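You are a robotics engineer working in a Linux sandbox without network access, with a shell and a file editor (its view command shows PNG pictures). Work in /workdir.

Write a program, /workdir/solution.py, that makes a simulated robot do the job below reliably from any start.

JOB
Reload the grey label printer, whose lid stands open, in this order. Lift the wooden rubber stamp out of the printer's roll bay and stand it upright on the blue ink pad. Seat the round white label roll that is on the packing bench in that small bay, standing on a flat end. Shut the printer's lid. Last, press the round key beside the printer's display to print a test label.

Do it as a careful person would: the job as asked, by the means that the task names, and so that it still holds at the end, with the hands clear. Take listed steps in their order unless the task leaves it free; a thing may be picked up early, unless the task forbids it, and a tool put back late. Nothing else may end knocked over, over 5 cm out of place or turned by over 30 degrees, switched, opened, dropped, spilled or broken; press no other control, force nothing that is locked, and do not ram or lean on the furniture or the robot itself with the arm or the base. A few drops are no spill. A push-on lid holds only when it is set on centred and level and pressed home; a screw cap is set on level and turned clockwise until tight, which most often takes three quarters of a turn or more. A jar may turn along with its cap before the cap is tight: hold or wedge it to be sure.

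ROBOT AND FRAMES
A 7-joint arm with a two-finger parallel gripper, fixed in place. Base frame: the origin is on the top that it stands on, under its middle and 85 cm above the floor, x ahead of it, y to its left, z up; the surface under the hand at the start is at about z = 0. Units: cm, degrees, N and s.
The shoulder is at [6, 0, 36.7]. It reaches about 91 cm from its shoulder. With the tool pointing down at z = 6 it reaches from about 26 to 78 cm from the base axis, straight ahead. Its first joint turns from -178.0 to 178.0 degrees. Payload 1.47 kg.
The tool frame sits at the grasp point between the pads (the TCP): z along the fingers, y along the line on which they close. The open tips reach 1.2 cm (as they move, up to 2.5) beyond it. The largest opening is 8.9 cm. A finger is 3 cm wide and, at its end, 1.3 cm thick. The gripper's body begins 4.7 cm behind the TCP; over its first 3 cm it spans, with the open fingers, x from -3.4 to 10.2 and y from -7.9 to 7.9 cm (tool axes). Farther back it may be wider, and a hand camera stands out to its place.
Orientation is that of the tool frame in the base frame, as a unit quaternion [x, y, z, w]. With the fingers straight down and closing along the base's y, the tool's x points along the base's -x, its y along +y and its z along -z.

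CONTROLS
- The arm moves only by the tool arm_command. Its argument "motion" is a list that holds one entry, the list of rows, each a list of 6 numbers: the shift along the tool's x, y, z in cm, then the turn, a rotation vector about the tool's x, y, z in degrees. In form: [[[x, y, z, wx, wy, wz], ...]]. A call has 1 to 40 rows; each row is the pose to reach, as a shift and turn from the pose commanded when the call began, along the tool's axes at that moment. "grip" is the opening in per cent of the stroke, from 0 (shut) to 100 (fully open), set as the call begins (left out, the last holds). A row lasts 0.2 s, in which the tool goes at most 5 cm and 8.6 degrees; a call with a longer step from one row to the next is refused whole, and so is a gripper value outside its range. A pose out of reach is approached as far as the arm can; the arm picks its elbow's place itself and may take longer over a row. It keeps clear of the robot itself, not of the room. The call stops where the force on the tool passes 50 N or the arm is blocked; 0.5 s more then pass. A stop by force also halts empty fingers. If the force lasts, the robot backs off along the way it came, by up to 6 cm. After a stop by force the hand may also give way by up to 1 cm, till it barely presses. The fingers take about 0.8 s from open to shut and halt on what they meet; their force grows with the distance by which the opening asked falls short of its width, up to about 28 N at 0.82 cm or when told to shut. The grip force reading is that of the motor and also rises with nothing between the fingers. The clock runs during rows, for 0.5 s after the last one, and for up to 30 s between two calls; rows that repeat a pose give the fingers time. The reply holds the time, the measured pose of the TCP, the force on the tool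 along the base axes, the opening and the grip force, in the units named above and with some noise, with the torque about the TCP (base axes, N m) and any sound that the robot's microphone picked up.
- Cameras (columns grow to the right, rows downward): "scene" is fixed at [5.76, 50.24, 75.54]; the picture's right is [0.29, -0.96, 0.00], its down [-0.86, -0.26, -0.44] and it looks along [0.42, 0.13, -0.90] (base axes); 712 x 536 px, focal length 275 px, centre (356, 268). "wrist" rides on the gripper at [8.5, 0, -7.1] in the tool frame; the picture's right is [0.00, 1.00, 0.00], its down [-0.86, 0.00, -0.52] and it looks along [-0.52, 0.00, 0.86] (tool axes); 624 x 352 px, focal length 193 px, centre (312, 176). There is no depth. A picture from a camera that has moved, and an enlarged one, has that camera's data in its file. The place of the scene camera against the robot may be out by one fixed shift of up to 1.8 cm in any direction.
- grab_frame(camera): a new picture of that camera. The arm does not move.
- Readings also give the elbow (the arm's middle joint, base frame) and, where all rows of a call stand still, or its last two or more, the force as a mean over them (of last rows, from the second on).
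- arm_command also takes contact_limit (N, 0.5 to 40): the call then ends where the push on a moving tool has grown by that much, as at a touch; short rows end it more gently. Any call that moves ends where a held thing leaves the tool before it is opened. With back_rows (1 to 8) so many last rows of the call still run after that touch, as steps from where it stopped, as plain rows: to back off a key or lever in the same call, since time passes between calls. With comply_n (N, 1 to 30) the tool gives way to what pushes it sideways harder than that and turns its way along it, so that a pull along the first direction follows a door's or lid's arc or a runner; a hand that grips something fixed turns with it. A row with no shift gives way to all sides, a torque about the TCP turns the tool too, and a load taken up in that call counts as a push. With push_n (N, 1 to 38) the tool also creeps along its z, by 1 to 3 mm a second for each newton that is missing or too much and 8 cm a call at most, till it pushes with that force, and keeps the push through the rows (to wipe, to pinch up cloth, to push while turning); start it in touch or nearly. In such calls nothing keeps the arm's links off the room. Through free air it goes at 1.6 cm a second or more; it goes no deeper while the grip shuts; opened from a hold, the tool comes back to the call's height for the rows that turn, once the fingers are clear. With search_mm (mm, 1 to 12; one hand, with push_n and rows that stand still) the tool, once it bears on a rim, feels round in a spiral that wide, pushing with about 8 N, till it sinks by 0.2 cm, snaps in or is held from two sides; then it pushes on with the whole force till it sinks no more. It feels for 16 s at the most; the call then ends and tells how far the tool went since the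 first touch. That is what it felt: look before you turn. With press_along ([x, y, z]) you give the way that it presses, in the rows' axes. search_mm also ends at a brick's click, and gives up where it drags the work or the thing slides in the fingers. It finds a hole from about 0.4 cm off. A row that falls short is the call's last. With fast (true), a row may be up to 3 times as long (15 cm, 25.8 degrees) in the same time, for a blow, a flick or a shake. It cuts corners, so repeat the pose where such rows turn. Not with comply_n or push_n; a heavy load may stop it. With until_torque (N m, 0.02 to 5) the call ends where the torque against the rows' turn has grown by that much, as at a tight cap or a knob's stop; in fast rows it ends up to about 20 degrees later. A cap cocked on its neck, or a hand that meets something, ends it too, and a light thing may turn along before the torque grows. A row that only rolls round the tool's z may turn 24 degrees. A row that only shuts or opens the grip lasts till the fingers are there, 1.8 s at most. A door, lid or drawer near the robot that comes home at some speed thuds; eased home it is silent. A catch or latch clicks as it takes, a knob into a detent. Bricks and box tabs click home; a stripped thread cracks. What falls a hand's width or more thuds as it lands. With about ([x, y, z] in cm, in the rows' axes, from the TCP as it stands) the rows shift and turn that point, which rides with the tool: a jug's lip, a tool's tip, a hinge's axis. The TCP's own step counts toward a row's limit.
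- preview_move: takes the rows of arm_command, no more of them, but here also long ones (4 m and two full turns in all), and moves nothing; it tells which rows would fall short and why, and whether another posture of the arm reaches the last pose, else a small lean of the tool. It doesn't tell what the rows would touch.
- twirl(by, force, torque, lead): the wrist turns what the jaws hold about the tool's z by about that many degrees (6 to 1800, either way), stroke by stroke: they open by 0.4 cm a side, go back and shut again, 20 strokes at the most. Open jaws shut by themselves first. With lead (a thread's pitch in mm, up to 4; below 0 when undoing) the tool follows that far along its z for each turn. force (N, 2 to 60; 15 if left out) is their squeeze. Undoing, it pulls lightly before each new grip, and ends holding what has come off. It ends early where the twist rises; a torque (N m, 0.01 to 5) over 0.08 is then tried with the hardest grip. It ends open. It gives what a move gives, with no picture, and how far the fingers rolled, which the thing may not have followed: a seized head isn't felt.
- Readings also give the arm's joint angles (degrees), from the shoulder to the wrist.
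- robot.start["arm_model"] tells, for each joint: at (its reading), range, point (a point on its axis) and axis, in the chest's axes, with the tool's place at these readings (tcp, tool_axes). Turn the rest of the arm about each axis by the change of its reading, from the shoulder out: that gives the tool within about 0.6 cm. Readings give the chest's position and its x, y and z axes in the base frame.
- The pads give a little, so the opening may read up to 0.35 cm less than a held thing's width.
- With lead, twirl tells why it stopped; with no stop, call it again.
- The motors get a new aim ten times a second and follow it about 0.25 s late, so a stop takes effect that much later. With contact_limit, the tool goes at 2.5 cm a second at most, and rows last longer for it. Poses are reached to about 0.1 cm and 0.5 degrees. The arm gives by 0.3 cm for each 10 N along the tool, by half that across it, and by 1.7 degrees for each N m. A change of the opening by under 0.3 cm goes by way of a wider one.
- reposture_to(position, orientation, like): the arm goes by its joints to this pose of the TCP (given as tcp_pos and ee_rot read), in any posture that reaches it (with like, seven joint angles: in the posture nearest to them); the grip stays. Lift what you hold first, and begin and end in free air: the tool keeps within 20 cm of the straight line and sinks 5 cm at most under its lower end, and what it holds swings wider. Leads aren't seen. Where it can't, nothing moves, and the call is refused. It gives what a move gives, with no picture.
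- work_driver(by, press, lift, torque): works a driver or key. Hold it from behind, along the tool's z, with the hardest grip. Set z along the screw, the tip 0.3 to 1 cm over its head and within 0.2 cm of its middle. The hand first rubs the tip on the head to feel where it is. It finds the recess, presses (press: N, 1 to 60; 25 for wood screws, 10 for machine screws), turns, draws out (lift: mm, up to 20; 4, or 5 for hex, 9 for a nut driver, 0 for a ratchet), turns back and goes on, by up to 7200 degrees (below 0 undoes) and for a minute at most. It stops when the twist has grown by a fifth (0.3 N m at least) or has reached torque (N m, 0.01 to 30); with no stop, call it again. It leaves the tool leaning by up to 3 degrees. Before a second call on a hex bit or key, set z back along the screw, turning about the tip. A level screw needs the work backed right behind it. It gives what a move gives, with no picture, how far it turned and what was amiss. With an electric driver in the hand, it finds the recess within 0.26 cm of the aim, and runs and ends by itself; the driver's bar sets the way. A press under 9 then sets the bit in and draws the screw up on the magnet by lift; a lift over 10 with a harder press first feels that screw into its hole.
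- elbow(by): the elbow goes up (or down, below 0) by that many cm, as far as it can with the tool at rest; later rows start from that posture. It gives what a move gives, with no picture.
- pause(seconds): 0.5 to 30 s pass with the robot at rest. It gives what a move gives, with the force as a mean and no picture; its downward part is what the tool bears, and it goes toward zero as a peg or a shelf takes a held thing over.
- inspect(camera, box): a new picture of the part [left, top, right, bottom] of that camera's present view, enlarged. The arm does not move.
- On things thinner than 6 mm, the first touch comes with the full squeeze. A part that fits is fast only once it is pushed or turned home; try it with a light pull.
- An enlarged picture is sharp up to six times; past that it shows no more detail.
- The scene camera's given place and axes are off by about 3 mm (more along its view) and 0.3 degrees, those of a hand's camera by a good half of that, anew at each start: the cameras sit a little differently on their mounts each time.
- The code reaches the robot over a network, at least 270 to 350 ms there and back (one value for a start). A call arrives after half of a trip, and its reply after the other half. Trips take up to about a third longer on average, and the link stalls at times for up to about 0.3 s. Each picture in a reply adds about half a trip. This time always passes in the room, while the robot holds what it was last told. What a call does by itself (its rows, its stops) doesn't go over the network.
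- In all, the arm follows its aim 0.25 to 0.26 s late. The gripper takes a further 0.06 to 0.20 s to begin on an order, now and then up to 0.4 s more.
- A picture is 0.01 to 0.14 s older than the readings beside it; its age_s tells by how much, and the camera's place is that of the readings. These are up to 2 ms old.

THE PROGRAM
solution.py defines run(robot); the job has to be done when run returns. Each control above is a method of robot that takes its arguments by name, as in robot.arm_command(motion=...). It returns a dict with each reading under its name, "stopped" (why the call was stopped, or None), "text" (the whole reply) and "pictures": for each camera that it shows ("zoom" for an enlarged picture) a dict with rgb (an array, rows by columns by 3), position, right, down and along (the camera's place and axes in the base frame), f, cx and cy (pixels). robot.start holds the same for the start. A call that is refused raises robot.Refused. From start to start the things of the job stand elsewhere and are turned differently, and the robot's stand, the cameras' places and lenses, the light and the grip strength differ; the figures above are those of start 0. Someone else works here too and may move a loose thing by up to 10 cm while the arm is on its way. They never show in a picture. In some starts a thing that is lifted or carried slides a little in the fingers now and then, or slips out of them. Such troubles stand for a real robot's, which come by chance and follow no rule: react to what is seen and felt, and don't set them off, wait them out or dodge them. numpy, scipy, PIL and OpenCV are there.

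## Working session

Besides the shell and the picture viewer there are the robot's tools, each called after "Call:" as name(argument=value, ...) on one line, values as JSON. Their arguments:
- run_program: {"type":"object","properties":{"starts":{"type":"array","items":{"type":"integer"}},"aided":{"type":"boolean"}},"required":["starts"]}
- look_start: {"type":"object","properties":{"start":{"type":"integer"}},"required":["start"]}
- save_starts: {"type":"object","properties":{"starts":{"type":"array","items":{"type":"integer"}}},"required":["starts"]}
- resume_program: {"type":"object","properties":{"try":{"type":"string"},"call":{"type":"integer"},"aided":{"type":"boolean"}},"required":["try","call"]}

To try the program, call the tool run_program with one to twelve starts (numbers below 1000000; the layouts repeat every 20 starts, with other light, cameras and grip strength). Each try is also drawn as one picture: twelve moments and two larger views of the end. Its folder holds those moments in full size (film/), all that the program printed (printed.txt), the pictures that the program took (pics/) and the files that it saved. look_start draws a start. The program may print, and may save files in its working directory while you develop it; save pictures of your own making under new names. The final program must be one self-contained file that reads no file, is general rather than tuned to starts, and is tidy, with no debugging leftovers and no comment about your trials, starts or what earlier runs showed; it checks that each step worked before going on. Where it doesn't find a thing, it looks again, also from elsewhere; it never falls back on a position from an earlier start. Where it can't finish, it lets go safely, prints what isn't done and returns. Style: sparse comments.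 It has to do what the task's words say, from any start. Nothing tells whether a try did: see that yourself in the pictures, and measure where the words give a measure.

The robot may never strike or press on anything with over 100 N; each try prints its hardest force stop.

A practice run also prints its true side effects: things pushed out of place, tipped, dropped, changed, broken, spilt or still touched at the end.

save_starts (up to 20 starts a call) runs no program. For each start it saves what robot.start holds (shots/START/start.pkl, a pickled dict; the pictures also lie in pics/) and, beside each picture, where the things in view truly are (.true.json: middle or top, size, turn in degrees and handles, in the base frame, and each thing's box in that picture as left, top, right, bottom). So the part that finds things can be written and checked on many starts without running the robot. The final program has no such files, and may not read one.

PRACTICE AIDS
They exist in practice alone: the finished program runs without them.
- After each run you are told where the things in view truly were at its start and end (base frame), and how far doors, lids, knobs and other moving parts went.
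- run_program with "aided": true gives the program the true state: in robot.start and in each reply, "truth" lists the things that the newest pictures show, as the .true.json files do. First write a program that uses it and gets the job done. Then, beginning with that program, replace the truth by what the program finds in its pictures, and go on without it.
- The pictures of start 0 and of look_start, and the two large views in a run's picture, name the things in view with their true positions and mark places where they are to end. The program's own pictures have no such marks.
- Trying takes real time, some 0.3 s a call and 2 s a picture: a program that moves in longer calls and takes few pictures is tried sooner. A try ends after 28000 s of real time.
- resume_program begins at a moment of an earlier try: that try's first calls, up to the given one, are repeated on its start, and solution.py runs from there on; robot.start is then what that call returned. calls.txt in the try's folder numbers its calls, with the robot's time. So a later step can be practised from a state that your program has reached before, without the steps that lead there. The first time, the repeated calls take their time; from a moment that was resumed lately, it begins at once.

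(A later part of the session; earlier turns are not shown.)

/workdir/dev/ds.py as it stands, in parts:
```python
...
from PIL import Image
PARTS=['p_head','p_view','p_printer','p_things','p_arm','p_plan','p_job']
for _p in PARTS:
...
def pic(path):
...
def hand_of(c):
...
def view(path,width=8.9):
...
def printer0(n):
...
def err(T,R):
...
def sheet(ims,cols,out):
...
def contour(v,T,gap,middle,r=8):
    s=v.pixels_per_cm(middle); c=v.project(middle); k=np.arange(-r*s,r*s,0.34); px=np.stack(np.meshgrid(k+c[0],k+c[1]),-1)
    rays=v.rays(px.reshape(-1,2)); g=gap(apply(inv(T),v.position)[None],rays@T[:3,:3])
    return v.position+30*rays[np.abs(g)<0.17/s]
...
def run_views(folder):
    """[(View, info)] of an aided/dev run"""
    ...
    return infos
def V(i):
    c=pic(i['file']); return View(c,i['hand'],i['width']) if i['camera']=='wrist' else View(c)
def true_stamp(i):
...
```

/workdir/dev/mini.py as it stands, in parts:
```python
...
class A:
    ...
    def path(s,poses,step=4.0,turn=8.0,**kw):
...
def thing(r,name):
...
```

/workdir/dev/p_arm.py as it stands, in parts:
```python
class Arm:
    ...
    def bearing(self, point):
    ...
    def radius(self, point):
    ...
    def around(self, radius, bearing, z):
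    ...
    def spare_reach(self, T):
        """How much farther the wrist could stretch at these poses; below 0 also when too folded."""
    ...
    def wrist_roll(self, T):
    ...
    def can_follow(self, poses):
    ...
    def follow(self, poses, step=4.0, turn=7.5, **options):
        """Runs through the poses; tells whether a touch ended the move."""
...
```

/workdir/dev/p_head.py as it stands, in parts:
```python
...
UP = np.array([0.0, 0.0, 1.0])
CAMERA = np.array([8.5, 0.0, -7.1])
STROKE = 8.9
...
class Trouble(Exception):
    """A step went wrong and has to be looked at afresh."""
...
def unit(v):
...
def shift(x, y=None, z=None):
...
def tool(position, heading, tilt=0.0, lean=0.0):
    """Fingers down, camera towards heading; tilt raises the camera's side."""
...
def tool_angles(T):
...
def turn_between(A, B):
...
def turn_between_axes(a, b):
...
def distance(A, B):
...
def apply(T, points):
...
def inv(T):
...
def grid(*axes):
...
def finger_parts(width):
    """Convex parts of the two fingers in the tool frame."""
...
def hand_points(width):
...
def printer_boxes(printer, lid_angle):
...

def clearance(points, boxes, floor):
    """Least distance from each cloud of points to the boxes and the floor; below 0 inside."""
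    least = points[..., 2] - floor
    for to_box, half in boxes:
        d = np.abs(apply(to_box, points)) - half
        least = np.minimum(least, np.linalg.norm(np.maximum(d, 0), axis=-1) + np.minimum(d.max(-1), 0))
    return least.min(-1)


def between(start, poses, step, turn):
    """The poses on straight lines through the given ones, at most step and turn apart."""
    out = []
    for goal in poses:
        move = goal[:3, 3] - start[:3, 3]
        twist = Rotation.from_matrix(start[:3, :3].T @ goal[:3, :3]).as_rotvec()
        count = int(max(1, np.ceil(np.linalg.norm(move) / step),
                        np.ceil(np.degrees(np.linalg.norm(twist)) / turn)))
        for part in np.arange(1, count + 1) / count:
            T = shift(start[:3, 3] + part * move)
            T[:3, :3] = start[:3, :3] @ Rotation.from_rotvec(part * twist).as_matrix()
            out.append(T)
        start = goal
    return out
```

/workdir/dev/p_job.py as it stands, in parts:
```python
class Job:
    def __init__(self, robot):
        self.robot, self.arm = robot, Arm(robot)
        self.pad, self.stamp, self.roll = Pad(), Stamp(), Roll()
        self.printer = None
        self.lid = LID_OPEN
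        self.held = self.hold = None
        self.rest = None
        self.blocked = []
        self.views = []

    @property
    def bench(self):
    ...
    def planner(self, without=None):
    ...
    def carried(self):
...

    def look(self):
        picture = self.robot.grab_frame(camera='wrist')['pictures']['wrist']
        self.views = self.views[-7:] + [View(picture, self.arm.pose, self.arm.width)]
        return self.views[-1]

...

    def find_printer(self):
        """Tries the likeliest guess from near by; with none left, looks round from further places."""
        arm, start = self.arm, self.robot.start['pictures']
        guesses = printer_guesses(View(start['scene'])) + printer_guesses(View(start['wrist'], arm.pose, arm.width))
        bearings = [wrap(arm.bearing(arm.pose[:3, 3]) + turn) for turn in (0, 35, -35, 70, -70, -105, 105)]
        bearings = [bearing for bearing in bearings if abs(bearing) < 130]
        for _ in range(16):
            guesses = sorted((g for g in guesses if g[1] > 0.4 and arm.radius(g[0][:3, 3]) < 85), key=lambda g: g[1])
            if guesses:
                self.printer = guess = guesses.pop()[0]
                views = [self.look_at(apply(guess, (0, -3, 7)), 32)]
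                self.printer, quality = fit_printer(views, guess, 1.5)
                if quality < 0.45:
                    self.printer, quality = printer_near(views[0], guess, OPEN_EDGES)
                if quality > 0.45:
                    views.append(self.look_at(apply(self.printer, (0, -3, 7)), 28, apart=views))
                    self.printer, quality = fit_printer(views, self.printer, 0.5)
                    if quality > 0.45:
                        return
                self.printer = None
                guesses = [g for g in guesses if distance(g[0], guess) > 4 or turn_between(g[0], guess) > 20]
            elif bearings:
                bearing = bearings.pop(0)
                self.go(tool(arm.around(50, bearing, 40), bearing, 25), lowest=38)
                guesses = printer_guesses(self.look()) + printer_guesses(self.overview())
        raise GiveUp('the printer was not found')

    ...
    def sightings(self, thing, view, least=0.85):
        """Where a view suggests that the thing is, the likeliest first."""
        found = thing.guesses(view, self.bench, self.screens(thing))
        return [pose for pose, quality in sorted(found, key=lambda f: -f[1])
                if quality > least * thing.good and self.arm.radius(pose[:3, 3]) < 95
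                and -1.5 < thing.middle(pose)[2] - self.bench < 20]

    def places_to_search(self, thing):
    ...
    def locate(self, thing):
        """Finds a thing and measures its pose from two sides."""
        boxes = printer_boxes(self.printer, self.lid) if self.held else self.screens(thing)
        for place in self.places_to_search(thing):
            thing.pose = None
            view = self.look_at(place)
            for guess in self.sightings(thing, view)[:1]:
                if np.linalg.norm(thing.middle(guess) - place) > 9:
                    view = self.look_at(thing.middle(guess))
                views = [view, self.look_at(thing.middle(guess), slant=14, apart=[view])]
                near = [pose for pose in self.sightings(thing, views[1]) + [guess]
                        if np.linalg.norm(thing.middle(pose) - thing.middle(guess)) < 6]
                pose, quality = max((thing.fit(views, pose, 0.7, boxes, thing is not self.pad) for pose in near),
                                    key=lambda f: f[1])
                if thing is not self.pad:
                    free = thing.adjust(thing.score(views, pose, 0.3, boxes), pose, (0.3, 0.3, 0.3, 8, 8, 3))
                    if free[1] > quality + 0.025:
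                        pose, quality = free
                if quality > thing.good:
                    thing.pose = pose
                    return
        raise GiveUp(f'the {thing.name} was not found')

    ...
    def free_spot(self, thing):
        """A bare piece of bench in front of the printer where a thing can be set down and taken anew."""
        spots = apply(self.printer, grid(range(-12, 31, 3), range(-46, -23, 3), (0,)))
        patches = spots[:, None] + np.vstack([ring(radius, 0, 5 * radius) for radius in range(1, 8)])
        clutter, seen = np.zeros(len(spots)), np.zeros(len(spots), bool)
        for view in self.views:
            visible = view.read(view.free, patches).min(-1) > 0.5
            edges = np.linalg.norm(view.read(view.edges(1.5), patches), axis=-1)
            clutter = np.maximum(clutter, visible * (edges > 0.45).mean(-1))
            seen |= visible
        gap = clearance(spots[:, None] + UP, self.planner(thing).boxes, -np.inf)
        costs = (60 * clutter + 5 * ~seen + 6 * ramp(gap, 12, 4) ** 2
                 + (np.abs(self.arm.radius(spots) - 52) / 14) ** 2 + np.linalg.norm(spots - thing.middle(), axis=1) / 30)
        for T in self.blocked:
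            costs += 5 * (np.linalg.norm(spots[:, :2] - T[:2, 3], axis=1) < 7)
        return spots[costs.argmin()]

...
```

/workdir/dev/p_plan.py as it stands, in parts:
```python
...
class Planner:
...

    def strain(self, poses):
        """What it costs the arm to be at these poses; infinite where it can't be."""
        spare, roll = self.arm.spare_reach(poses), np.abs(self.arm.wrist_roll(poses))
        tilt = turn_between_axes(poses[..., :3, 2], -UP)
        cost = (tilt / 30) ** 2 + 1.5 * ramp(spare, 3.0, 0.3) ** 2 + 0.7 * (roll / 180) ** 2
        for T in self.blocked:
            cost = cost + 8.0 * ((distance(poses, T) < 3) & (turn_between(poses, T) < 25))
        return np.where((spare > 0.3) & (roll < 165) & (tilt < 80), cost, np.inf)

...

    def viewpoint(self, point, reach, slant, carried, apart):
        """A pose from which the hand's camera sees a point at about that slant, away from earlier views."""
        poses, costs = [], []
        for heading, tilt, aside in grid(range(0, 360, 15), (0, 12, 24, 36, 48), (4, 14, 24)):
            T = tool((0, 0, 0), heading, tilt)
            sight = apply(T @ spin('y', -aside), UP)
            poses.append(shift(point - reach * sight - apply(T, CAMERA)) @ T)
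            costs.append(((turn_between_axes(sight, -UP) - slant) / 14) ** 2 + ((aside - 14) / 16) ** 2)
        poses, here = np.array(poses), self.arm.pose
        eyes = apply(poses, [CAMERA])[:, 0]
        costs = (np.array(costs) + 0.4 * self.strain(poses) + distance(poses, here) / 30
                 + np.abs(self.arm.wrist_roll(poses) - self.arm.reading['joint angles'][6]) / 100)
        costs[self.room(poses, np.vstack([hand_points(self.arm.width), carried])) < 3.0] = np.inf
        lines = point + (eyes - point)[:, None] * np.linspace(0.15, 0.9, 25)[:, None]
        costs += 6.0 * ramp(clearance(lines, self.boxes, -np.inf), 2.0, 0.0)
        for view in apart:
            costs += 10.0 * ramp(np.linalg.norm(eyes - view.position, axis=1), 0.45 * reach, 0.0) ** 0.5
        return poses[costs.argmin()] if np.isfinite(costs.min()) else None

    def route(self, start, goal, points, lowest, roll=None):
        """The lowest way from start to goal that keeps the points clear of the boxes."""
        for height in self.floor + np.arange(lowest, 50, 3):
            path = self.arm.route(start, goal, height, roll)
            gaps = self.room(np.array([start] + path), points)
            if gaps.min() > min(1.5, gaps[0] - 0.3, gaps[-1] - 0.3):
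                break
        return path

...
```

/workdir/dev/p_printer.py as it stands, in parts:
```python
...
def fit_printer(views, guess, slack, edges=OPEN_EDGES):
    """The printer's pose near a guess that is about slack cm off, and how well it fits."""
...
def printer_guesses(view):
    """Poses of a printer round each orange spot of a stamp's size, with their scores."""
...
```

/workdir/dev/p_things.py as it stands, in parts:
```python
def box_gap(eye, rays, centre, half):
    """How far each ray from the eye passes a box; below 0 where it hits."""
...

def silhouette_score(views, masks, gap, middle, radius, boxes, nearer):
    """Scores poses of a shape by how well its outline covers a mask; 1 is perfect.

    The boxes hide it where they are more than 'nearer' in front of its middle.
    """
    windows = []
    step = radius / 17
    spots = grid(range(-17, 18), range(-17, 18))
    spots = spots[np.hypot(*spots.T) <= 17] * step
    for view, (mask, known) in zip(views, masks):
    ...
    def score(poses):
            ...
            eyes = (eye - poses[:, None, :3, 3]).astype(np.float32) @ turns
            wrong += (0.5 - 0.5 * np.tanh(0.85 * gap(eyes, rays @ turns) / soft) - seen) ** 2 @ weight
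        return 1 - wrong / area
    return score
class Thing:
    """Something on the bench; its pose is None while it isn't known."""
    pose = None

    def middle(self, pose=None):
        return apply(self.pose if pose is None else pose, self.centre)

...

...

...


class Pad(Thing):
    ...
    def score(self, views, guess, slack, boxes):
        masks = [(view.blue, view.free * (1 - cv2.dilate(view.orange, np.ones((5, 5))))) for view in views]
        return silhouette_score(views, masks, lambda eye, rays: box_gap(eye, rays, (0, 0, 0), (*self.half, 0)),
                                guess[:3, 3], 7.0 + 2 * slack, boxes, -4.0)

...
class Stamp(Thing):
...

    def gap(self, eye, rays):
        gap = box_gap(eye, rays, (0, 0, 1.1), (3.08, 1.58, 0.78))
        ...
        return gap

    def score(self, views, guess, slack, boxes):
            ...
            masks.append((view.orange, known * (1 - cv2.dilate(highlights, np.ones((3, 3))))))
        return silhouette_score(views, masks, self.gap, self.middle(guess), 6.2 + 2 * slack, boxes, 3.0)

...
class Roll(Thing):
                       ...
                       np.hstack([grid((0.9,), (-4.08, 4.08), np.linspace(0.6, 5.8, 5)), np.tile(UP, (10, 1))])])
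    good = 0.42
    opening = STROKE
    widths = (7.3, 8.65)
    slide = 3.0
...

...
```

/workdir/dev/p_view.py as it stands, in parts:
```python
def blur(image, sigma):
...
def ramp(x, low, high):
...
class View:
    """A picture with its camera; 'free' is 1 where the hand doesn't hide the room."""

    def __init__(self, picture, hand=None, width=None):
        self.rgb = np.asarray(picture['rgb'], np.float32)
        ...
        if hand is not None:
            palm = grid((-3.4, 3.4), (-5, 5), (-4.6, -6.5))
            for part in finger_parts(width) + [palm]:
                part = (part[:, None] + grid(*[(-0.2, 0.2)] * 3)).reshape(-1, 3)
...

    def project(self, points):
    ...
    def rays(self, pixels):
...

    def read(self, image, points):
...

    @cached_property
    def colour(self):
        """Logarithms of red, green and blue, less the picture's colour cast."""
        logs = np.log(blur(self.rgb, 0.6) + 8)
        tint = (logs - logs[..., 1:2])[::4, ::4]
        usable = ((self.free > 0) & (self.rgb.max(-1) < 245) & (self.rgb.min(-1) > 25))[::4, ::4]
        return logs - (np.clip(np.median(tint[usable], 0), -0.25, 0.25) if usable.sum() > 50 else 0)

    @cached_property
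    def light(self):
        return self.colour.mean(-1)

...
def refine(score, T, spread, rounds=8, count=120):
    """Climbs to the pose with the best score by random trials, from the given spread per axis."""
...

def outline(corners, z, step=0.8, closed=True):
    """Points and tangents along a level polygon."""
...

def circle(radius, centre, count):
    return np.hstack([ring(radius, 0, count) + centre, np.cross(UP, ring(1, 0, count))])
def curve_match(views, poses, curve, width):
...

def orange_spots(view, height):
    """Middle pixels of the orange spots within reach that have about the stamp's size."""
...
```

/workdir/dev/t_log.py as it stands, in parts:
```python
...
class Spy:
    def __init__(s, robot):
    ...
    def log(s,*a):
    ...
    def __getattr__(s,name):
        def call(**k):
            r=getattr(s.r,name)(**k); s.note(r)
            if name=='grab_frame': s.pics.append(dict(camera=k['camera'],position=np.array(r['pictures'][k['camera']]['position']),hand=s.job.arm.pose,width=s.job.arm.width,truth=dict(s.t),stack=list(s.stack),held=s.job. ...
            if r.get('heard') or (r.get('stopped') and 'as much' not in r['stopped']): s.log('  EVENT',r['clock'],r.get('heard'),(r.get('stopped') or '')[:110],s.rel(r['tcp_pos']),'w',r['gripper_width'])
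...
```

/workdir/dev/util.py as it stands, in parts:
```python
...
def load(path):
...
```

View /tmp/m1.png

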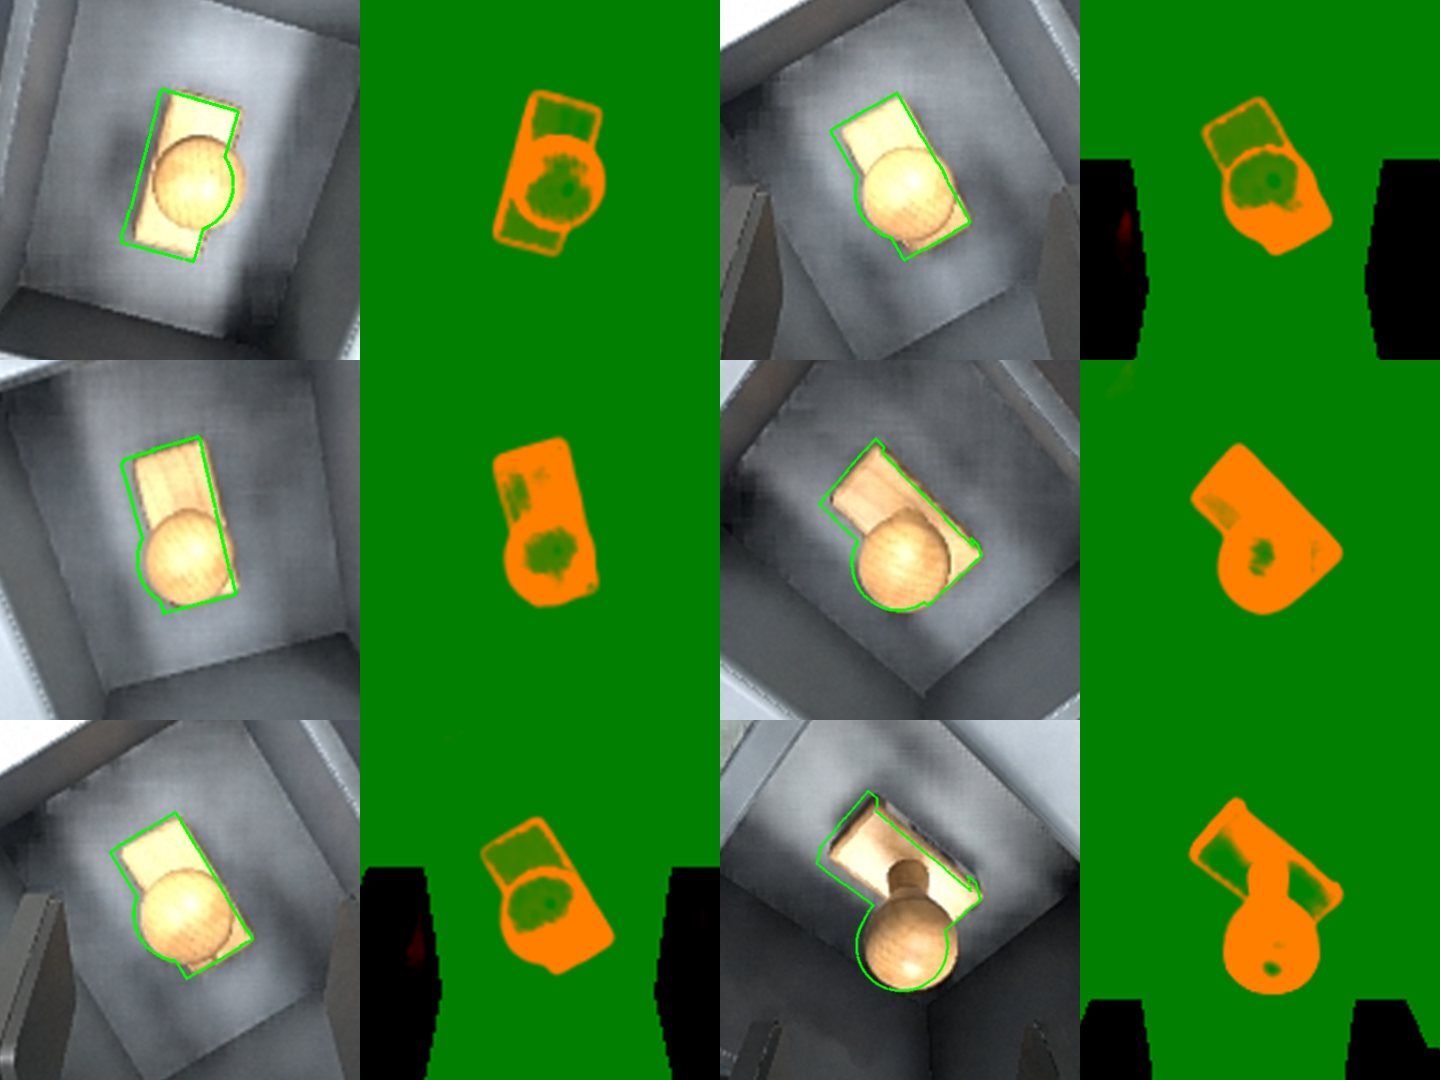

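```bash
cd /workdir; cat > /tmp/a.py <<'E'
exec(open('/workdir/dev/ds.py').read())
v=view('shots/19/pics/000_wrist.png'); v2=view('shots/4/pics/000_wrist.png')
ims=[]
for w in (v,v2):
    im=cv2.resize((255*(w.rgb/255)**0.6).astype(np.uint8)[190:352,90:534],None,fx=4,fy=4,interpolation=cv2.INTER_CUBIC)
    for x in range(100,534,20): cv2.putText(im,str(x),((x-90)*4-10,12),0,0.4,(255,0,0),1); cv2.line(im,((x-90)*4,14),((x-90)*4,22),(255,0,0),1)
    for y in range(200,352,20): cv2.putText(im,str(y),(0,(y-190)*4+4),0,0.4,(255,0,0),1); cv2.line(im,(28,(y-190)*4),(38,(y-190)*4),(255,0,0),1)
    H=hand_of(dict(right=w.axes[0],down=w.axes[1],along=w.axes[2],position=w.position))
    for p in (w.project(apply(H,np.vstack(finger_parts(8.88)+[grid((3.4,),np.linspace(-5,5,11),(-4.75,))])))+0.5-[90,190])*4: cv2.circle(im,(int(p[0]),int(p[1])),2,(0,255,0),-1)
    ims.append(im)
sheet(ims,1,'/tmp/m1.png')
E
python /tmp/a.py
```

```text
(no output)
```

View /tmp/m1.png

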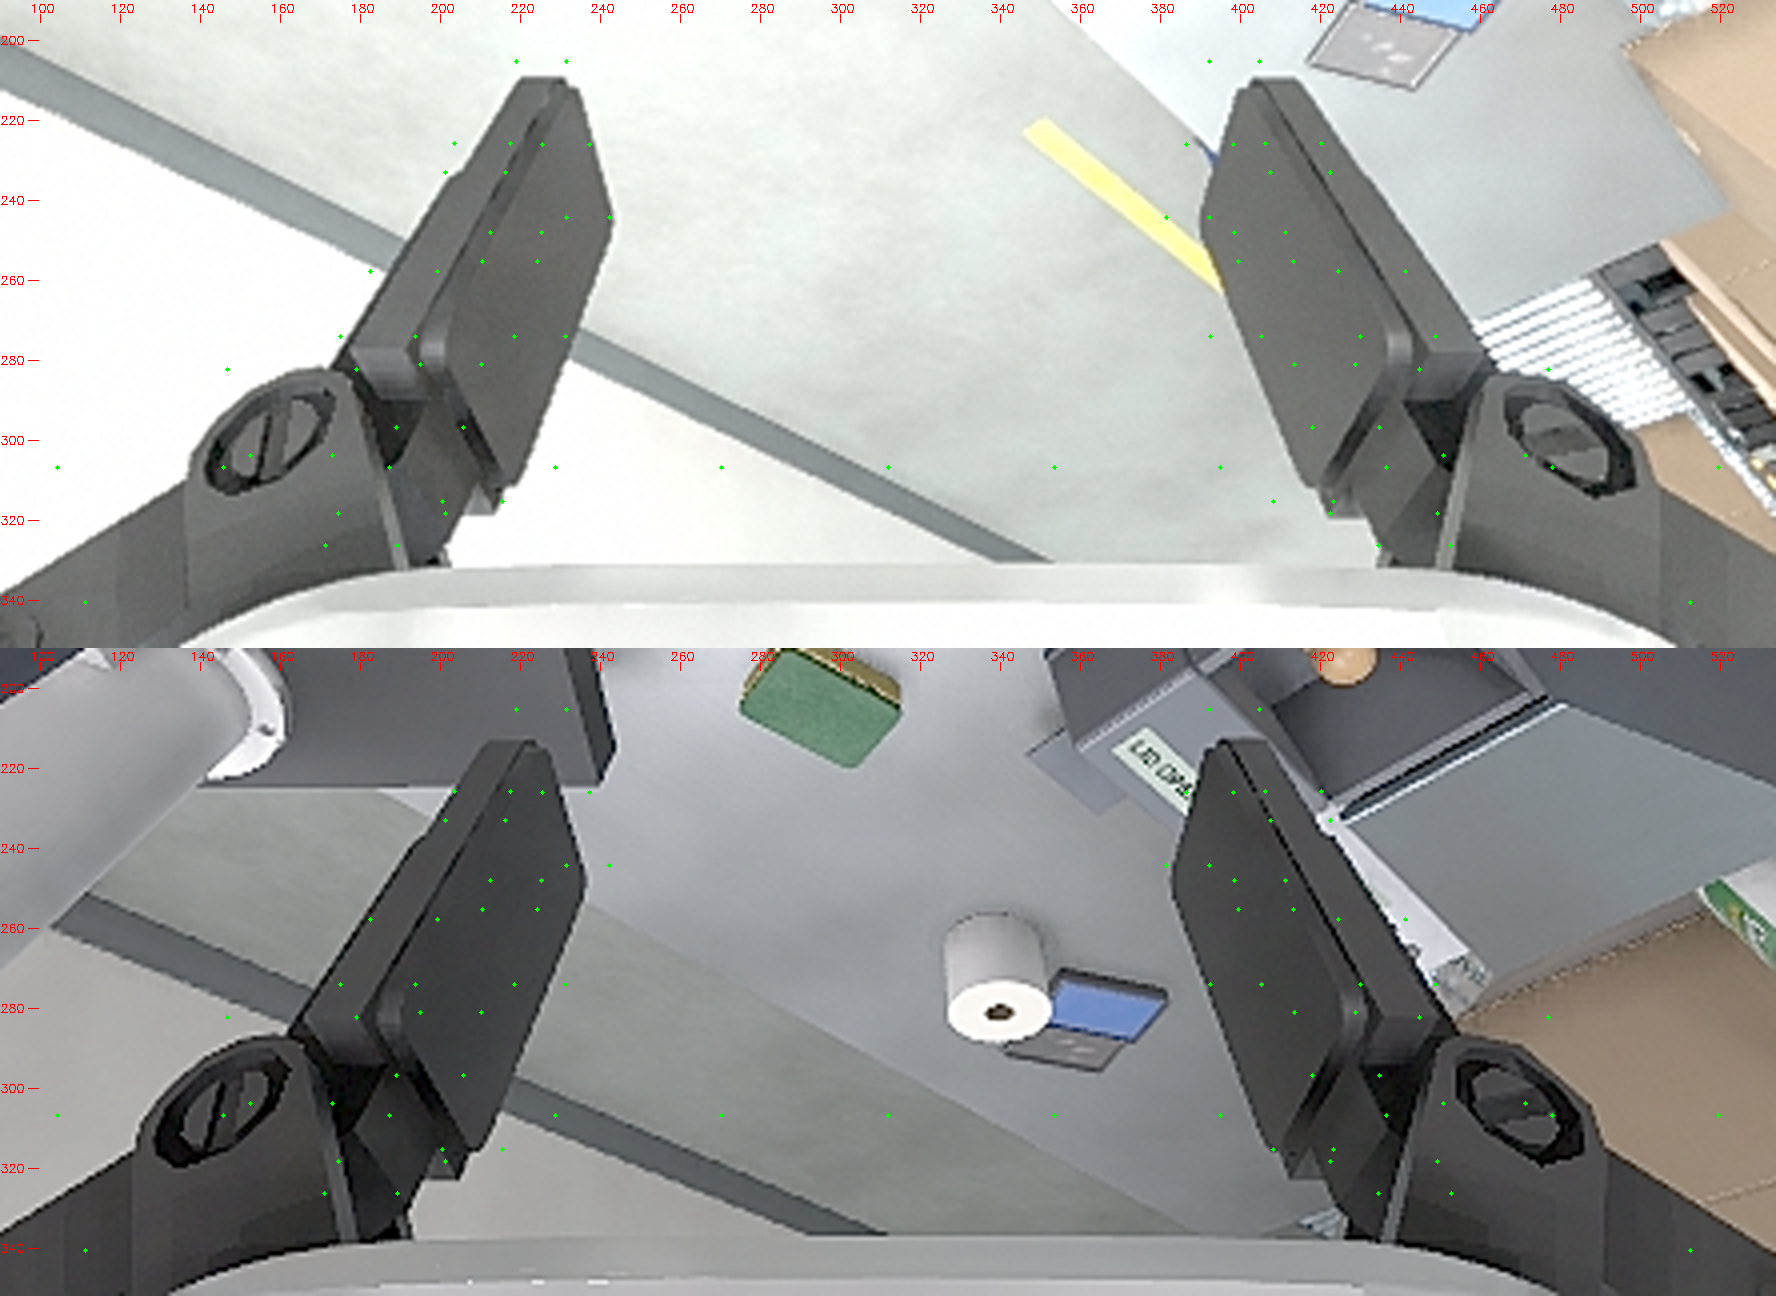

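```bash
cd /workdir; cat > /tmp/a.py <<'E'
exec(open('/workdir/dev/ds.py').read())
a=np.radians(31.1); A=np.array([[0,1,0],[-np.cos(a),0,-np.sin(a)],[-np.sin(a),0,np.cos(a)]])
def bp(half,row,depth): return CAMERA+np.array([half/193,(row-176)/193,1])@A*depth
def ony(half,row,y): return bp(half,row,193*y/half)
lines=[[ony(82.75,212.5,4.44),ony(73.25,244.1,4.44),ony(98.5,311.3,4.44)],[ony(96.75,209.5,5.15),ony(144.5,281.7,5.15)],[bp(182,312,6.3),bp(228,339,5.6)],[bp(0,331.3,4.5),bp(100,331.3,4.5)]]
def curve(lines):
    out=[]
    for l in lines:
        for p,q in zip(l,l[1:]):
            for t in np.linspace(0.12,0.88,7): out.append(np.r_[p+(q-p)*t,unit(q-p)])
    out=np.array(out); return np.vstack([out,out*[1,-1,1,1,-1,1]])
def fit(n,lines):
    s=pickle.load(open(f'shots/{n}/start.pkl','rb')); v=View(s['pictures']['wrist']); H=shift(s['tcp_pos']); H[:3,:3]=Rotation.from_quat(s['ee_rot']).as_matrix(); C=curve(lines); T=np.eye(4)
    for w,sp in ((0.2,0.25),(0.05,0.08)): T,q=refine(lambda p:curve_match([v],H@p,C,w),T,(sp,sp,sp,0,0,0))
    return T[:3,3],q
E=np.array([fit(n,lines)[0] for n in range(20)]); m=E.mean(0)*[1,0,1]; print(E.mean(0),E.std(0))
lines=[[p+m for p in l] for l in lines]; print([np.round(l,2).tolist() for l in lines])
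rng=np.random.default_rng(0)
for n in range(20):
    e,q=fit(n,lines); o=f'{n} {e} q{q:.2f}'
    if os.path.exists(f'runs/007_start{n}') and n:
        P=printer0(n); f=sorted(glob.glob(f'runs/007_start{n}/pics/*wrist.png'))[-1]; v=view(f); T,q=fit_printer([v],P,0.5); H=hand_of(pic(f)); d=H[:3,:3].T@(apply(T,(0,-7,10))-apply(P,(0,-7,10))); o+=f' printer err in tool {d} resid {d-e}'
    print(o)
E
python /tmp/a.py
```

```text
[-0.05  0.03  0.19] [0.14 0.09 0.14]
[[[1.42, 4.44, 0.95], [-1.13, 4.44, 0.98], [-1.27, 4.44, -2.61]], [[1.61, 5.15, 0.97], [1.67, 5.15, -2.97]], [[1.39, 5.94, -3.81], [1.5, 6.62, -4.56]], [[3.02, 0.0, -4.93], [3.02, 2.33, -4.93]]]
0 [-0.11 -0.07  0.02] q0.44
1 [-0.23  0.05  0.13] q0.43 printer err in tool [-0.01  0.07  0.18] resid [0.22 0.02 0.06]
2 [-0.1   0.05 -0.09] q0.45 printer err in tool [ 0.07  0.17 -0.09] resid [0.17 0.12 0.  ]
3 [-0.01 -0.06  0.08] q0.36 printer err in tool [0.1  0.02 0.14] resid [0.11 0.08 0.06]
4 [ 0.03 -0.12 -0.24] q0.38 printer err in tool [ 0.01 -0.11 -0.29] resid [-0.02  0.01 -0.05]
5 [-0.06  0.04  0.3 ] q0.45 printer err in tool [ 0.09 -0.02  0.34] resid [ 0.14 -0.06  0.04]
6 [-0.13  0.04 -0.04] q0.43 printer err in tool [-0.08  0.18  0.01] resid [0.06 0.14 0.05]
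7 [-0.07 -0.03  0.04] q0.43 printer err in tool [-0.06  0.07  0.08] resid [0.   0.1  0.04]
8 [ 0.07 -0.04  0.04] q0.46 printer err in tool [0.06 0.07 0.12] resid [-0.01  0.11  0.08]
9 [-0.22  0.14  0.17] q0.41
10 [-0.    0.07  0.02] q0.42 printer err in tool [0.11 0.13 0.07] resid [0.11 0.06 0.05]
11 [ 0.33 -0.01 -0.05] q0.35 printer err in tool [ 0.49 -0.02 -0.05] resid [ 0.17 -0.01  0.01]
12 [0.06 0.16 0.21] q0.41 printer err in tool [0.09 0.1  0.28] resid [ 0.03 -0.06  0.07]
13 [ 0.24  0.01 -0.14] q0.43
14 [-0.12  0.03 -0.12] q0.41
15 [-0.04  0.04 -0.07] q0.45
16 [ 0.14  0.1  -0.03] q0.40
17 [0.2  0.11 0.11] q0.41
18 [-0.09 -0.16 -0.17] q0.39
19 [ 0.09  0.21 -0.18] q0.43
```

```bash
cd /workdir; cat > /tmp/a.py <<'E'
exec(open('/workdir/dev/ds.py').read())
I=run_views('runs/008_start19'); P=printer0(19)
class R: Refused=Exception
r=R(); r.start=pickle.load(open(f'shots/19/start.pkl','rb')); arm=Arm(r)
for k,i in enumerate(I):
    if k>26:
        T=i['hand']; h,t,l=tool_angles(T); print(k,i['camera'],i['clock'],i['stack'],T[:3,3],apply(inv(P),T[:3,3]),f'h{h:.0f} t{t:.0f} l{l:.0f} j{arm.wrist_roll(T):.0f} s{arm.spare_reach(T):.1f} r{arm.radius(T[:3,3]):.0f}')
E
python /tmp/a.py | head -16; sed -n '70,90p' runs/008_start19/calls.txt | tr '\n' ';'
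```

```text
27 wrist 184.5 ['check_printer'] [13.43 59.41 26.59] [ 1.48 -8.27 26.59] h-15 t-0 l-0 j98 s10.6 r60
28 wrist 197.0 ['pick_up'] [ 6.81 63.74 14.52] [-0.14 -0.53 14.52] h-6 t-0 l0 j96 s8.8 r64
29 wrist 205.0 ['locate'] [ 2.92 63.53 21.73] [-3.04  2.07 21.73] h30 t-0 l0 j63 s8.0 r64
30 wrist 209.0 ['locate'] [-2.21 55.   17.9 ] [-12.7   -0.33  17.9 ] h45 t24 l0 j58 s22.0 r56
31 wrist 216.3 ['locate'] [ 1.16 62.59 22.48] [-4.95  2.65 22.48] h15 t12 l0 j81 s9.6 r63
32 scene 216.3 ['locate'] [ 1.16 62.59 22.48] [-4.95  2.65 22.48] h15 t12 l0 j81 s9.6 r63
33 wrist 225.6 ['locate'] [ 1.08 61.3  21.46] [-5.92  1.79 21.46] h45 t12 l-0 j52 s13.3 r62
34 wrist 229.6 ['locate'] [ 9.46 64.19 21.14] [ 2.05 -2.09 21.14] h0 t0 l0 j87 s7.6 r64
35 wrist 243.1 ['locate'] [-47.15  12.09  20.15] [-74.82   1.1   20.15] h90 t0 l0 j77 s17.3 r55
36 wrist 248.8 ['locate'] [-35.91  16.47  27.04] [-63.77  -3.75  27.04] h45 t24 l0 j120 s20.0 r45
70 197.3 s grab_frame;71 199.6 s pause;72 201.1 s arm_command;73 202.3 s arm_command;74 205.0 s arm_command;75 205.4 s grab_frame;76 209.0 s arm_command;77 209.4 s grab_frame;78 216.3 s arm_command;79 216.6 s grab_frame;80 218.7 s grab_frame;81 225.6 s arm_command;82 225.9 s grab_frame;83 229.6 s arm_command;84 230.0 s grab_frame;85 239.7 s arm_command;86 243.1 s arm_command;87 243.5 s grab_frame;88 248.8 s arm_command;89 249.1 s grab_frame;90 251.3 s arm_command;
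```

View /workdir/runs/008_start19/film.png

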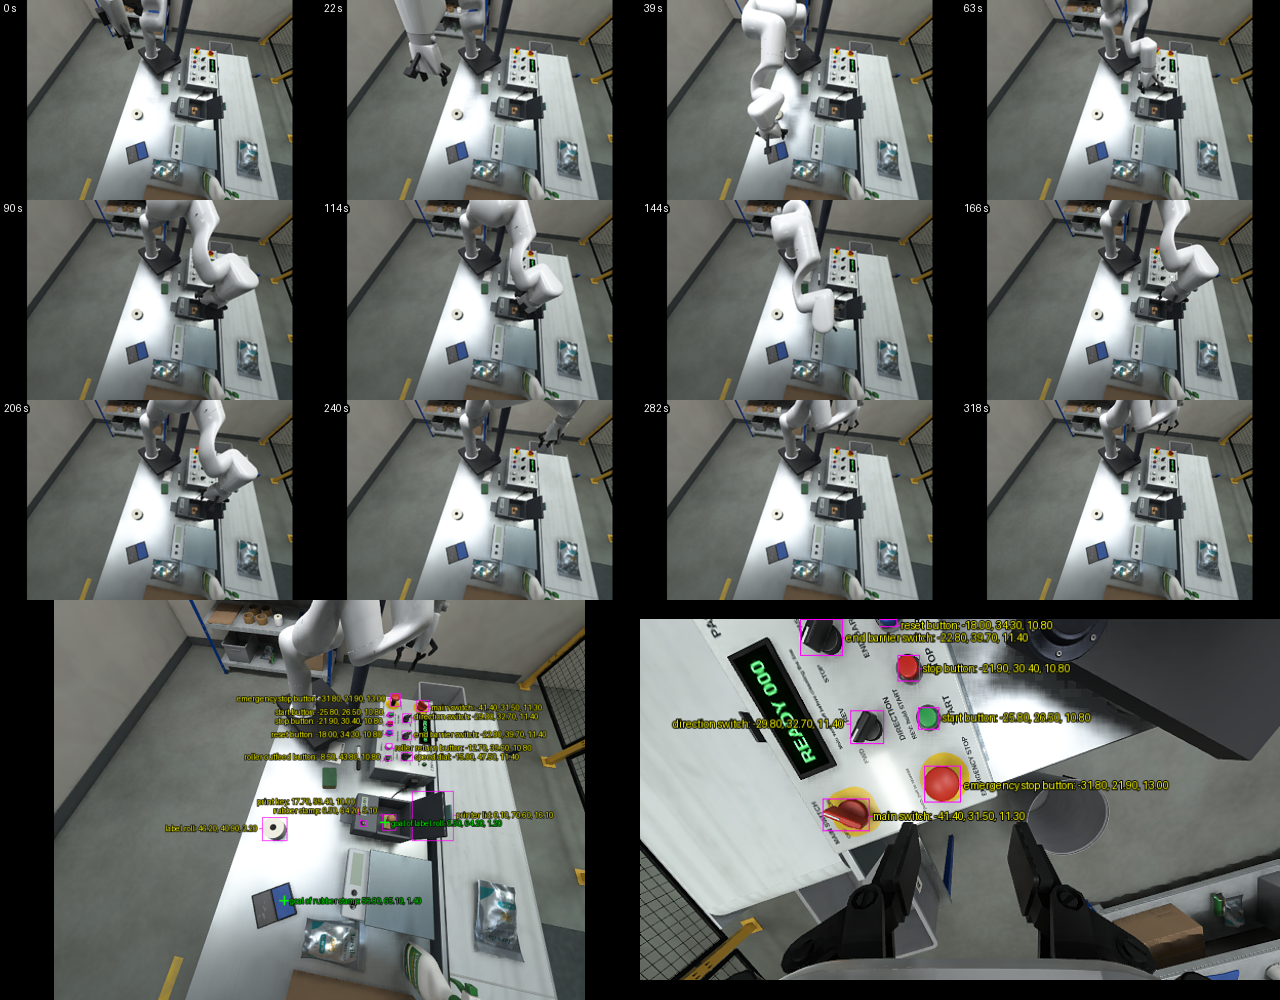

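```bash
cd /workdir; cat > dev/ed.py <<'E'
def sub(file,*pairs):
    p=f'/workdir/dev/{file}.py'; s=open(p).read()
    for a,b in zip(pairs[::2],pairs[1::2]):
        assert s.count(a)==1,(file,s.count(a),a[:70]); s=s.replace(a,b)
    open(p,'w').write(s)
def swap(file,start,end,new):
    p=f'/workdir/dev/{file}.py'; s=open(p).read(); assert s.count(start)==1,(file,start,s.count(start))
    a=s.index(start); b=len(s) if end is None else s.index(end,a+1); open(p,'w').write(s[:a]+new+s[b:])
E
python - <<'E'
exec(open('/workdir/dev/ed.py').read())
swap('p_head','def clearance(','def between(','''def clearance(points, boxes, floor):
    """Least distance from each cloud of points to the boxes and the floor; below 0 inside."""
    points = np.asarray(points, np.float32)
    columns = points.reshape(-1, 3).T
    least = columns[2] - floor
    for to_box, half in boxes:
        to_box = to_box.astype(np.float32)
        d = np.abs(to_box[:3, :3] @ columns + to_box[:3, 3:]) - half.astype(np.float32)[:, None]
        least = np.minimum(least, np.sqrt((np.maximum(d, 0) ** 2).sum(0)) + np.minimum(d.max(0), 0))
    return least.reshape(points.shape[:-1]).min(-1)


''')
swap('p_view','''    @cached_property
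    def orange''','''    @cached_property
    def blue''','''    @cached_property
    def orange(self):
        r, g, b = np.moveaxis(self.colour, -1, 0)
        redness = (r - g) / np.maximum(r - b, 0.1)
        wood = ramp(r - b, 0.2, 0.5) * ramp(redness, 0.1, 0.25) * ramp(redness, 0.9, 0.75)
        # Overexposed wood turns pale yellow.
        red, _, blue = np.moveaxis(blur(self.rgb, 0.6), -1, 0)
        pale = ramp(red, 235, 248) * ramp(np.minimum(r - b, np.log((red + 8) / (blue + 8))), 0.12, 0.2)
        return np.maximum(wood, pale * ramp(redness, 0.9, 0.75))

''')
sub('p_view','''    def __init__(self, picture, hand=None, width=None):''','''    def __init__(self, picture, hand=None, width=None, mount=(0, 0, 0)):''',
'''            palm = grid((-3.4, 3.4), (-5, 5), (-4.6, -6.5))
''','''            self.position -= hand[:3, :3] @ mount
            palm = grid((-3.0, 3.0), (-5, 5), (-4.85, -6.5))
''')
swap('p_view','def outline(','def circle(','''def polyline(corners, step):
    """Points and tangents along the lines through the corners."""
    corners, parts = np.array(corners, float), []
    for a, b in zip(corners, corners[1:]):
        count = int(np.ceil(np.linalg.norm(b - a) / step))
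        parts += [np.hstack([a + (b - a) * (i + 0.5) / count, unit(b - a)]) for i in range(count)]
    return np.array(parts)


def outline(corners, z, step, closed=True):
    return polyline([(x, y, z) for x, y in corners + corners[:closed]], step)


''')
sub('p_view','''def orange_spots(''','''def mount_error(picture, hand):
    """How far the hand's camera misplaces things, in the tool's axes, told from the open fingers' outline."""
    lines = [[(1.42, 4.44, 0.95), (-1.13, 4.44, 0.98), (-1.27, 4.44, -2.61)], [(1.61, 5.15, 0.97), (1.67, 5.15, -2.97)],
             [(1.39, 5.94, -3.81), (1.5, 6.62, -4.56)], [(3.02, 0.0, -4.93), (3.02, 2.33, -4.93)]]
    curve = np.vstack([polyline(line, step) for line, step in zip(lines, (0.45, 0.5, 0.2, 0.35))])
    curve = np.vstack([curve, curve * (1, -1, 1, 1, -1, 1)])
    view, error = View(picture), np.eye(4)
    for width, spread in ((0.2, 0.25), (0.05, 0.08)):
        error, quality = refine(lambda poses: curve_match([view], hand @ poses, curve, width), error,
                                (spread, spread, spread, 0, 0, 0))
    return error[:3, 3] if quality > 0.28 and np.abs(error[:3, 3]).max() < 0.8 else None


def orange_spots(''')
sub('p_things','''            wrong += (0.5 - 0.5 * np.tanh(0.85 * gap(eyes, rays @ turns) / soft) - seen) ** 2 @ weight
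''','''            cover = 0.5 - 0.5 * np.tanh(0.85 * np.array(gaps(eyes, rays @ turns)) / soft)
            wrong += ((cover - seen) ** 2 @ weight).min(0)
''','def silhouette_score(views, masks, gap,','def silhouette_score(views, masks, gaps,',
'''    The boxes hide it where they are more than 'nearer' in front of its middle.
''','''    gaps lists, for each way that it may look, how far the rays pass it. The boxes hide it
    where they are more than 'nearer' in front of its middle.
''',
"lambda eye, rays: box_gap(eye, rays, (0, 0, 0), (*self.half, 0)),","lambda eye, rays: [box_gap(eye, rays, (0, 0, 0), (*self.half, 0))],",
"masks, self.gap, self.middle","masks, self.gaps, self.middle",
'''    good = 0.42
''','''    good = 0.42
    slant = 25.0
''','''    pose = None
''','''    pose = None
    slant = 10.0
''')
swap('p_things','    def gap(self, eye, rays):','        return silhouette_score(views, masks, self.gaps','''    def gaps(self, eye, rays):
        block = box_gap(eye, rays, (0, 0, 1.1), (3.08, 1.58, 0.78))
        moment = np.cross(eye, rays)
        handle = np.min([np.sqrt((moment[..., 0] + z * rays[..., 1]) ** 2 + (moment[..., 1] - z * rays[..., 0]) ** 2
                                 + moment[..., 2] ** 2) - radius for z, radius in self.handle], 0)
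        # One long side bears a paper strip, which doesn't show as wood.
        side = eye[..., 1]
        length = (np.sign(side) * 1.58 - side) / np.where(np.abs(rays[..., 1]) < 1e-4, 1e-4, rays[..., 1])
        x, z = (eye[..., i] + length * rays[..., i] for i in (0, 2))
        paper = np.minimum(2.6 - np.abs(x), (1.7 - z) * np.abs(rays[..., 1]))
        papered = np.where((np.abs(side) > 1.6) & (length > 0) & (z > -2), np.maximum(block, paper), block)
        return [np.minimum(block, handle), np.minimum(papered, handle)]

    def score(self, views, guess, slack, boxes):
        masks = []
        for view in views:
            wood = view.orange > 0.5
            holes = cv2.dilate((ndimage.binary_fill_holes(wood) & ~wood).astype(np.float32), np.ones((3, 3)))
            highlights = holes * (view.rgb[..., 0] > 240)
            known = np.maximum(view.free, cv2.erode(view.orange, np.ones((3, 3))))
            masks.append((np.maximum(view.orange, highlights), known * (1 - holes + highlights)))
''')
swap('p_plan','    def viewpoint(','    def route(','''    def viewpoints(self, point, reach, slant, carried, apart):
        """Poses from which the hand's camera sees a point at about that slant, away from earlier views."""
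        heading, tilt, aside, extra = grid(range(0, 360, 15), (0, 12, 24, 36, 48), (4, 14, 24), (0, 5, 11, 19)).T
        poses = np.tile(np.eye(4), (len(tilt), 1, 1))
        poses[:, :3, :3] = Rotation.from_euler('ZXY', np.c_[heading, np.full_like(tilt, 180), tilt],
                                               degrees=True).as_matrix()
        sights = poses[:, :3, 2] * np.cos(np.radians(aside))[:, None] - poses[:, :3, 0] * np.sin(np.radians(aside))[:, None]
        eyes = point - (reach + extra)[:, None] * sights
        poses[:, :3, 3] = eyes - poses[:, :3, :3] @ CAMERA
        costs = (((turn_between_axes(sights, -UP) - slant) / 11) ** 2 + ((aside - 14) / 16) ** 2 + extra / 5
                 + 0.4 * self.strain(poses, 1.5) + distance(poses, self.arm.pose) / 30
                 + np.abs(self.arm.wrist_roll(poses) - self.arm.reading['joint angles'][6]) / 100)
        points = apply(poses, np.vstack([hand_points(self.arm.width), carried]))
        costs[clearance(points, self.boxes, self.floor + (7.0 if len(carried) else 14.0)) < 3.0] = np.inf
        lines = point + (eyes - point)[:, None] * np.linspace(0.2, 0.9, 25)[:, None]
        costs += 6.0 * ramp(clearance(lines, self.boxes, -np.inf), 2.0, 0.0)
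        for view in apart:
            costs += 10.0 * ramp(np.linalg.norm(eyes - view.position, axis=1), 0.45 * reach, 0.0) ** 0.5
        while np.isfinite(costs.min()):
            best = poses[costs.argmin()]
            yield best
            costs[(distance(poses, best) < 8) & (turn_between(poses, best) < 25)] = np.inf

''')
sub('p_plan','def strain(self, poses):','def strain(self, poses, least=0.3):','np.where((spare > 0.3) & (roll < 165) & (tilt < 80), cost, np.inf)',
 'np.where((spare > least) & (roll < 165) & (tilt < 80) & ahead, cost, np.inf)',
 '''        for T in self.blocked:''','''        ahead = np.abs(self.arm.bearing(poses[..., :3, 3])) < 135
        for T in self.blocked:''')
swap('p_job','    def look(self):','    def find_printer(','''    def hand_view(self, picture):
        arm = self.arm
        if arm.width > STROKE - 0.1 and len(self.mounts) < 3:
            error = mount_error(picture, arm.pose)
            self.mounts += [] if error is None else [error]
        return View(picture, arm.pose, arm.width, np.median(self.mounts or [np.zeros(3)], 0))

    def look(self):
        self.views = self.views[-7:] + [self.hand_view(self.robot.grab_frame(camera='wrist')['pictures']['wrist'])]
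        return self.views[-1]

    def overview(self):
        return View(self.robot.grab_frame(camera='scene')['pictures']['scene'])

    def try_go(self, goal, lowest=20.0):
        arm = self.arm
        points = np.vstack([hand_points(arm.width), self.carried()])
        path = self.planner().route(arm.pose, goal, points, lowest, arm.reading['joint angles'][6])
        if not arm.can_follow(path):
            return False
        arm.follow(path, step=4.0 if self.held is None else 3.0)
        return True

    def go(self, goal, lowest=20.0):
        if not self.try_go(goal, lowest) and not self.try_go(goal, lowest + 10):
            self.blocked.append(goal)
            raise Trouble('the arm has no way to a pose')

    def look_at(self, point, reach=27.0, slant=10.0, apart=()):
        poses = self.planner().viewpoints(np.array(point), reach, slant, self.carried(), apart)
        for pose in itertools.islice(poses, 5):
            if self.try_go(pose):
                break
        return self.look()

''')
sub('p_job','''        self.views = []
''','''        self.views = []
        self.mounts = []
''','printer_guesses(View(start[\'wrist\'], arm.pose, arm.width))','printer_guesses(self.hand_view(start[\'wrist\']))',
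"self.go(tool(arm.around(50, bearing, 40), bearing, 25), lowest=38)","self.try_go(tool(arm.around(50, bearing, 40), bearing, 25), lowest=38)",
'''                if quality > least * thing.good and self.arm.radius(pose[:3, 3]) < 95
''','''                if quality > least * thing.good and self.arm.radius(pose[:3, 3]) < 95
                and abs(self.arm.bearing(pose[:3, 3])) < 130 and distance(pose, self.printer) < 80
''',
"view = self.look_at(place)","view = self.look_at(place, slant=thing.slant)",
"view = self.look_at(thing.middle(guess))","view = self.look_at(thing.middle(guess), slant=thing.slant)",
"slant=14, apart=[view]","slant=thing.slant + 3, apart=[view]")
E
sed -i 's/g=gap(apply(inv(T),v.position)\[None\],rays@T\[:3,:3\])/g=gap(apply(inv(T),v.position)[None],rays@T[:3,:3])[0]/' dev/ds.py
sed -i "s/^def V(i):/def V(i,mount=None):/; s/return View(c,i\['hand'\],i\['width'\]) if/return View(c,i['hand'],i['width'],i.get('mount',(0,0,0)) if mount is None else mount) if/" dev/ds.py
sed -i "s/lid=s.job.lid))/lid=s.job.lid,mount=np.median(s.job.mounts or [np.zeros(3)],0)))/" dev/t_log.py
cat > /tmp/a.py <<'E'
exec(open('/workdir/dev/ds.py').read())
I=run_views('runs/008_start19'); st=Stamp(); P=printer0(19)
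ms=[mount_error(pic(i['file']),i['hand']) for i in I[:6] if i['camera']=='wrist']; print(ms); m=np.median(ms,0)
for k,i in enumerate(I[:30]):
    if i['camera']=='wrist':
        v=V(i,m); T,q=fit_printer([v],P,0.5); S=true_stamp(i); S1,q1=st.fit([v],S,0.4,printer_boxes(P,110)); print(k,i['stack'],err(T,P),round(q,2),err(S1,S),round(q1,2))
for k in ((0,1),(3,4)): print(fit_printer([V(I[j],m) for j in k],P,0.5)[1],fit_printer([V(I[j]) for j in k],P,0.5)[1])
E
python /tmp/a.py
```

```text
[array([ 0.06,  0.22, -0.17]), array([ 0.11,  0.29, -0.15]), array([ 0.12,  0.36, -0.21]), array([ 0.09,  0.34, -0.13]), array([ 0.1 ,  0.27, -0.2 ])]
0 ['find_printer'] [-0.1  -0.12  0.01  0.34] 0.56 [ 0.14  0.09 -0.97  1.07] 0.99
1 ['find_printer'] [ 0.09 -0.07  0.12  0.07] 0.59 [-0.02 -0.07 -0.72  0.62] 0.99
2 ['find_printer'] [-0.12  0.09 -0.4  -0.24] 0.43 [-0.48  2.33 -2.28 -6.38] 0.98
4 ['find_printer'] [ 0.04 -0.19  0.1  -0.1 ] 0.53 [ 0.12  0.13 -0.64  1.67] 0.99
5 ['find_printer'] [ 0.22  0.04  0.28 -0.04] 0.55 [-0.2  -0.21 -0.64  1.54] 0.98
6 ['locate'] [-1.41  1.34 -1.11  0.79] 0.05 [ 0.08  0.28 -0.16  1.72] 0.0
7 ['locate'] [-0.27  0.58 -0.32 -0.74] 0.0 [ 0.08  0.28 -0.16  1.72] 0.0
9 ['locate'] [ 0.03 -0.08  0.14  0.07] 0.34 [ 0.04 -0.16 -0.85 -0.13] 0.99
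10 ['locate'] [ 0.01 -0.08  0.09  0.24] 0.34 [ 0.01 -0.16 -0.33 -0.58] 0.99
11 ['locate'] [-0.04 -0.15  0.05  0.15] 0.51 [ 0.23  0.21 -0.61  1.89] 0.99
12 ['pick_up'] [-0.06 -0.15  0.04  0.17] 0.31 [ 0.05 -0.06 -0.35  0.13] 0.99
13 ['locate'] [-0.12 -0.03  0.11  0.41] 0.43 [ 0.07 -0.04 -0.56 -1.72] 0.99
14 ['locate'] [ 0.05 -0.16 -0.   -0.2 ] 0.33 [-0.15  0.21 -0.72 -1.87] 0.99
15 ['locate'] [ 0.01 -0.14  0.05  0.07] 0.46 [ 0.05  0.05 -0.55 -1.35] 0.99
16 ['locate'] [-0.1  -0.13  0.02  0.3 ] 0.45 [ 0.02 -0.18 -0.26 -1.37] 0.99
17 ['pick_up'] [-0.08 -0.1   0.08  0.42] 0.3 [ 0.03 -0.09 -0.31 -0.08] 0.99
18 ['locate'] [-0.12 -0.04  0.1   0.41] 0.5 [ 0.05 -0.03 -0.45 -0.59] 0.99
19 ['locate'] [ 0.03 -0.15  0.02 -0.12] 0.38 [-0.1   0.13 -0.51 -2.42] 0.99
20 ['pick_up'] [ 0.1  -0.11  0.18  0.23] 0.39 [-0.04 -0.07  0.11 -2.5 ] 0.97
21 ['locate'] [ 0.08 -0.08  0.13  0.09] 0.26 [-0.16  0.11 -1.18 -1.43] 0.99
22 ['locate'] [ 0.08 -0.06  0.11 -0.05] 0.28 [-0.17  0.01 -1.08 -1.2 ] 0.99
24 ['locate'] [ 0.1  -0.1   0.16  0.  ] 0.41 [-0.18 -0.18 -0.87  1.7 ] 0.99
25 ['locate'] [-0.06 -0.01  0.1   0.07] 0.24 [ 0.17  0.01 -0.66  0.29] 0.99
26 ['check_printer'] [-0.03 -0.18  0.03  0.  ] 0.44 [ 0.02  0.03 -0.67  0.46] 0.99
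27 ['check_printer'] [-0.   -0.23  0.01  0.05] 0.48 [-0.03 -0.21  0.37 -4.61] 0.97
28 ['pick_up'] [ 0.1  -0.09  0.19  0.36] 0.41 [ 0.07 -0.09  0.27 -3.18] 0.98
29 ['locate'] [ 0.08 -0.11  0.17  0.07] 0.44 [-0.09 -0.07 -0.87 -0.96] 0.99
0.5394278426848056 0.3831700813792966
0.37664719949262815 0.3882015063192118
```

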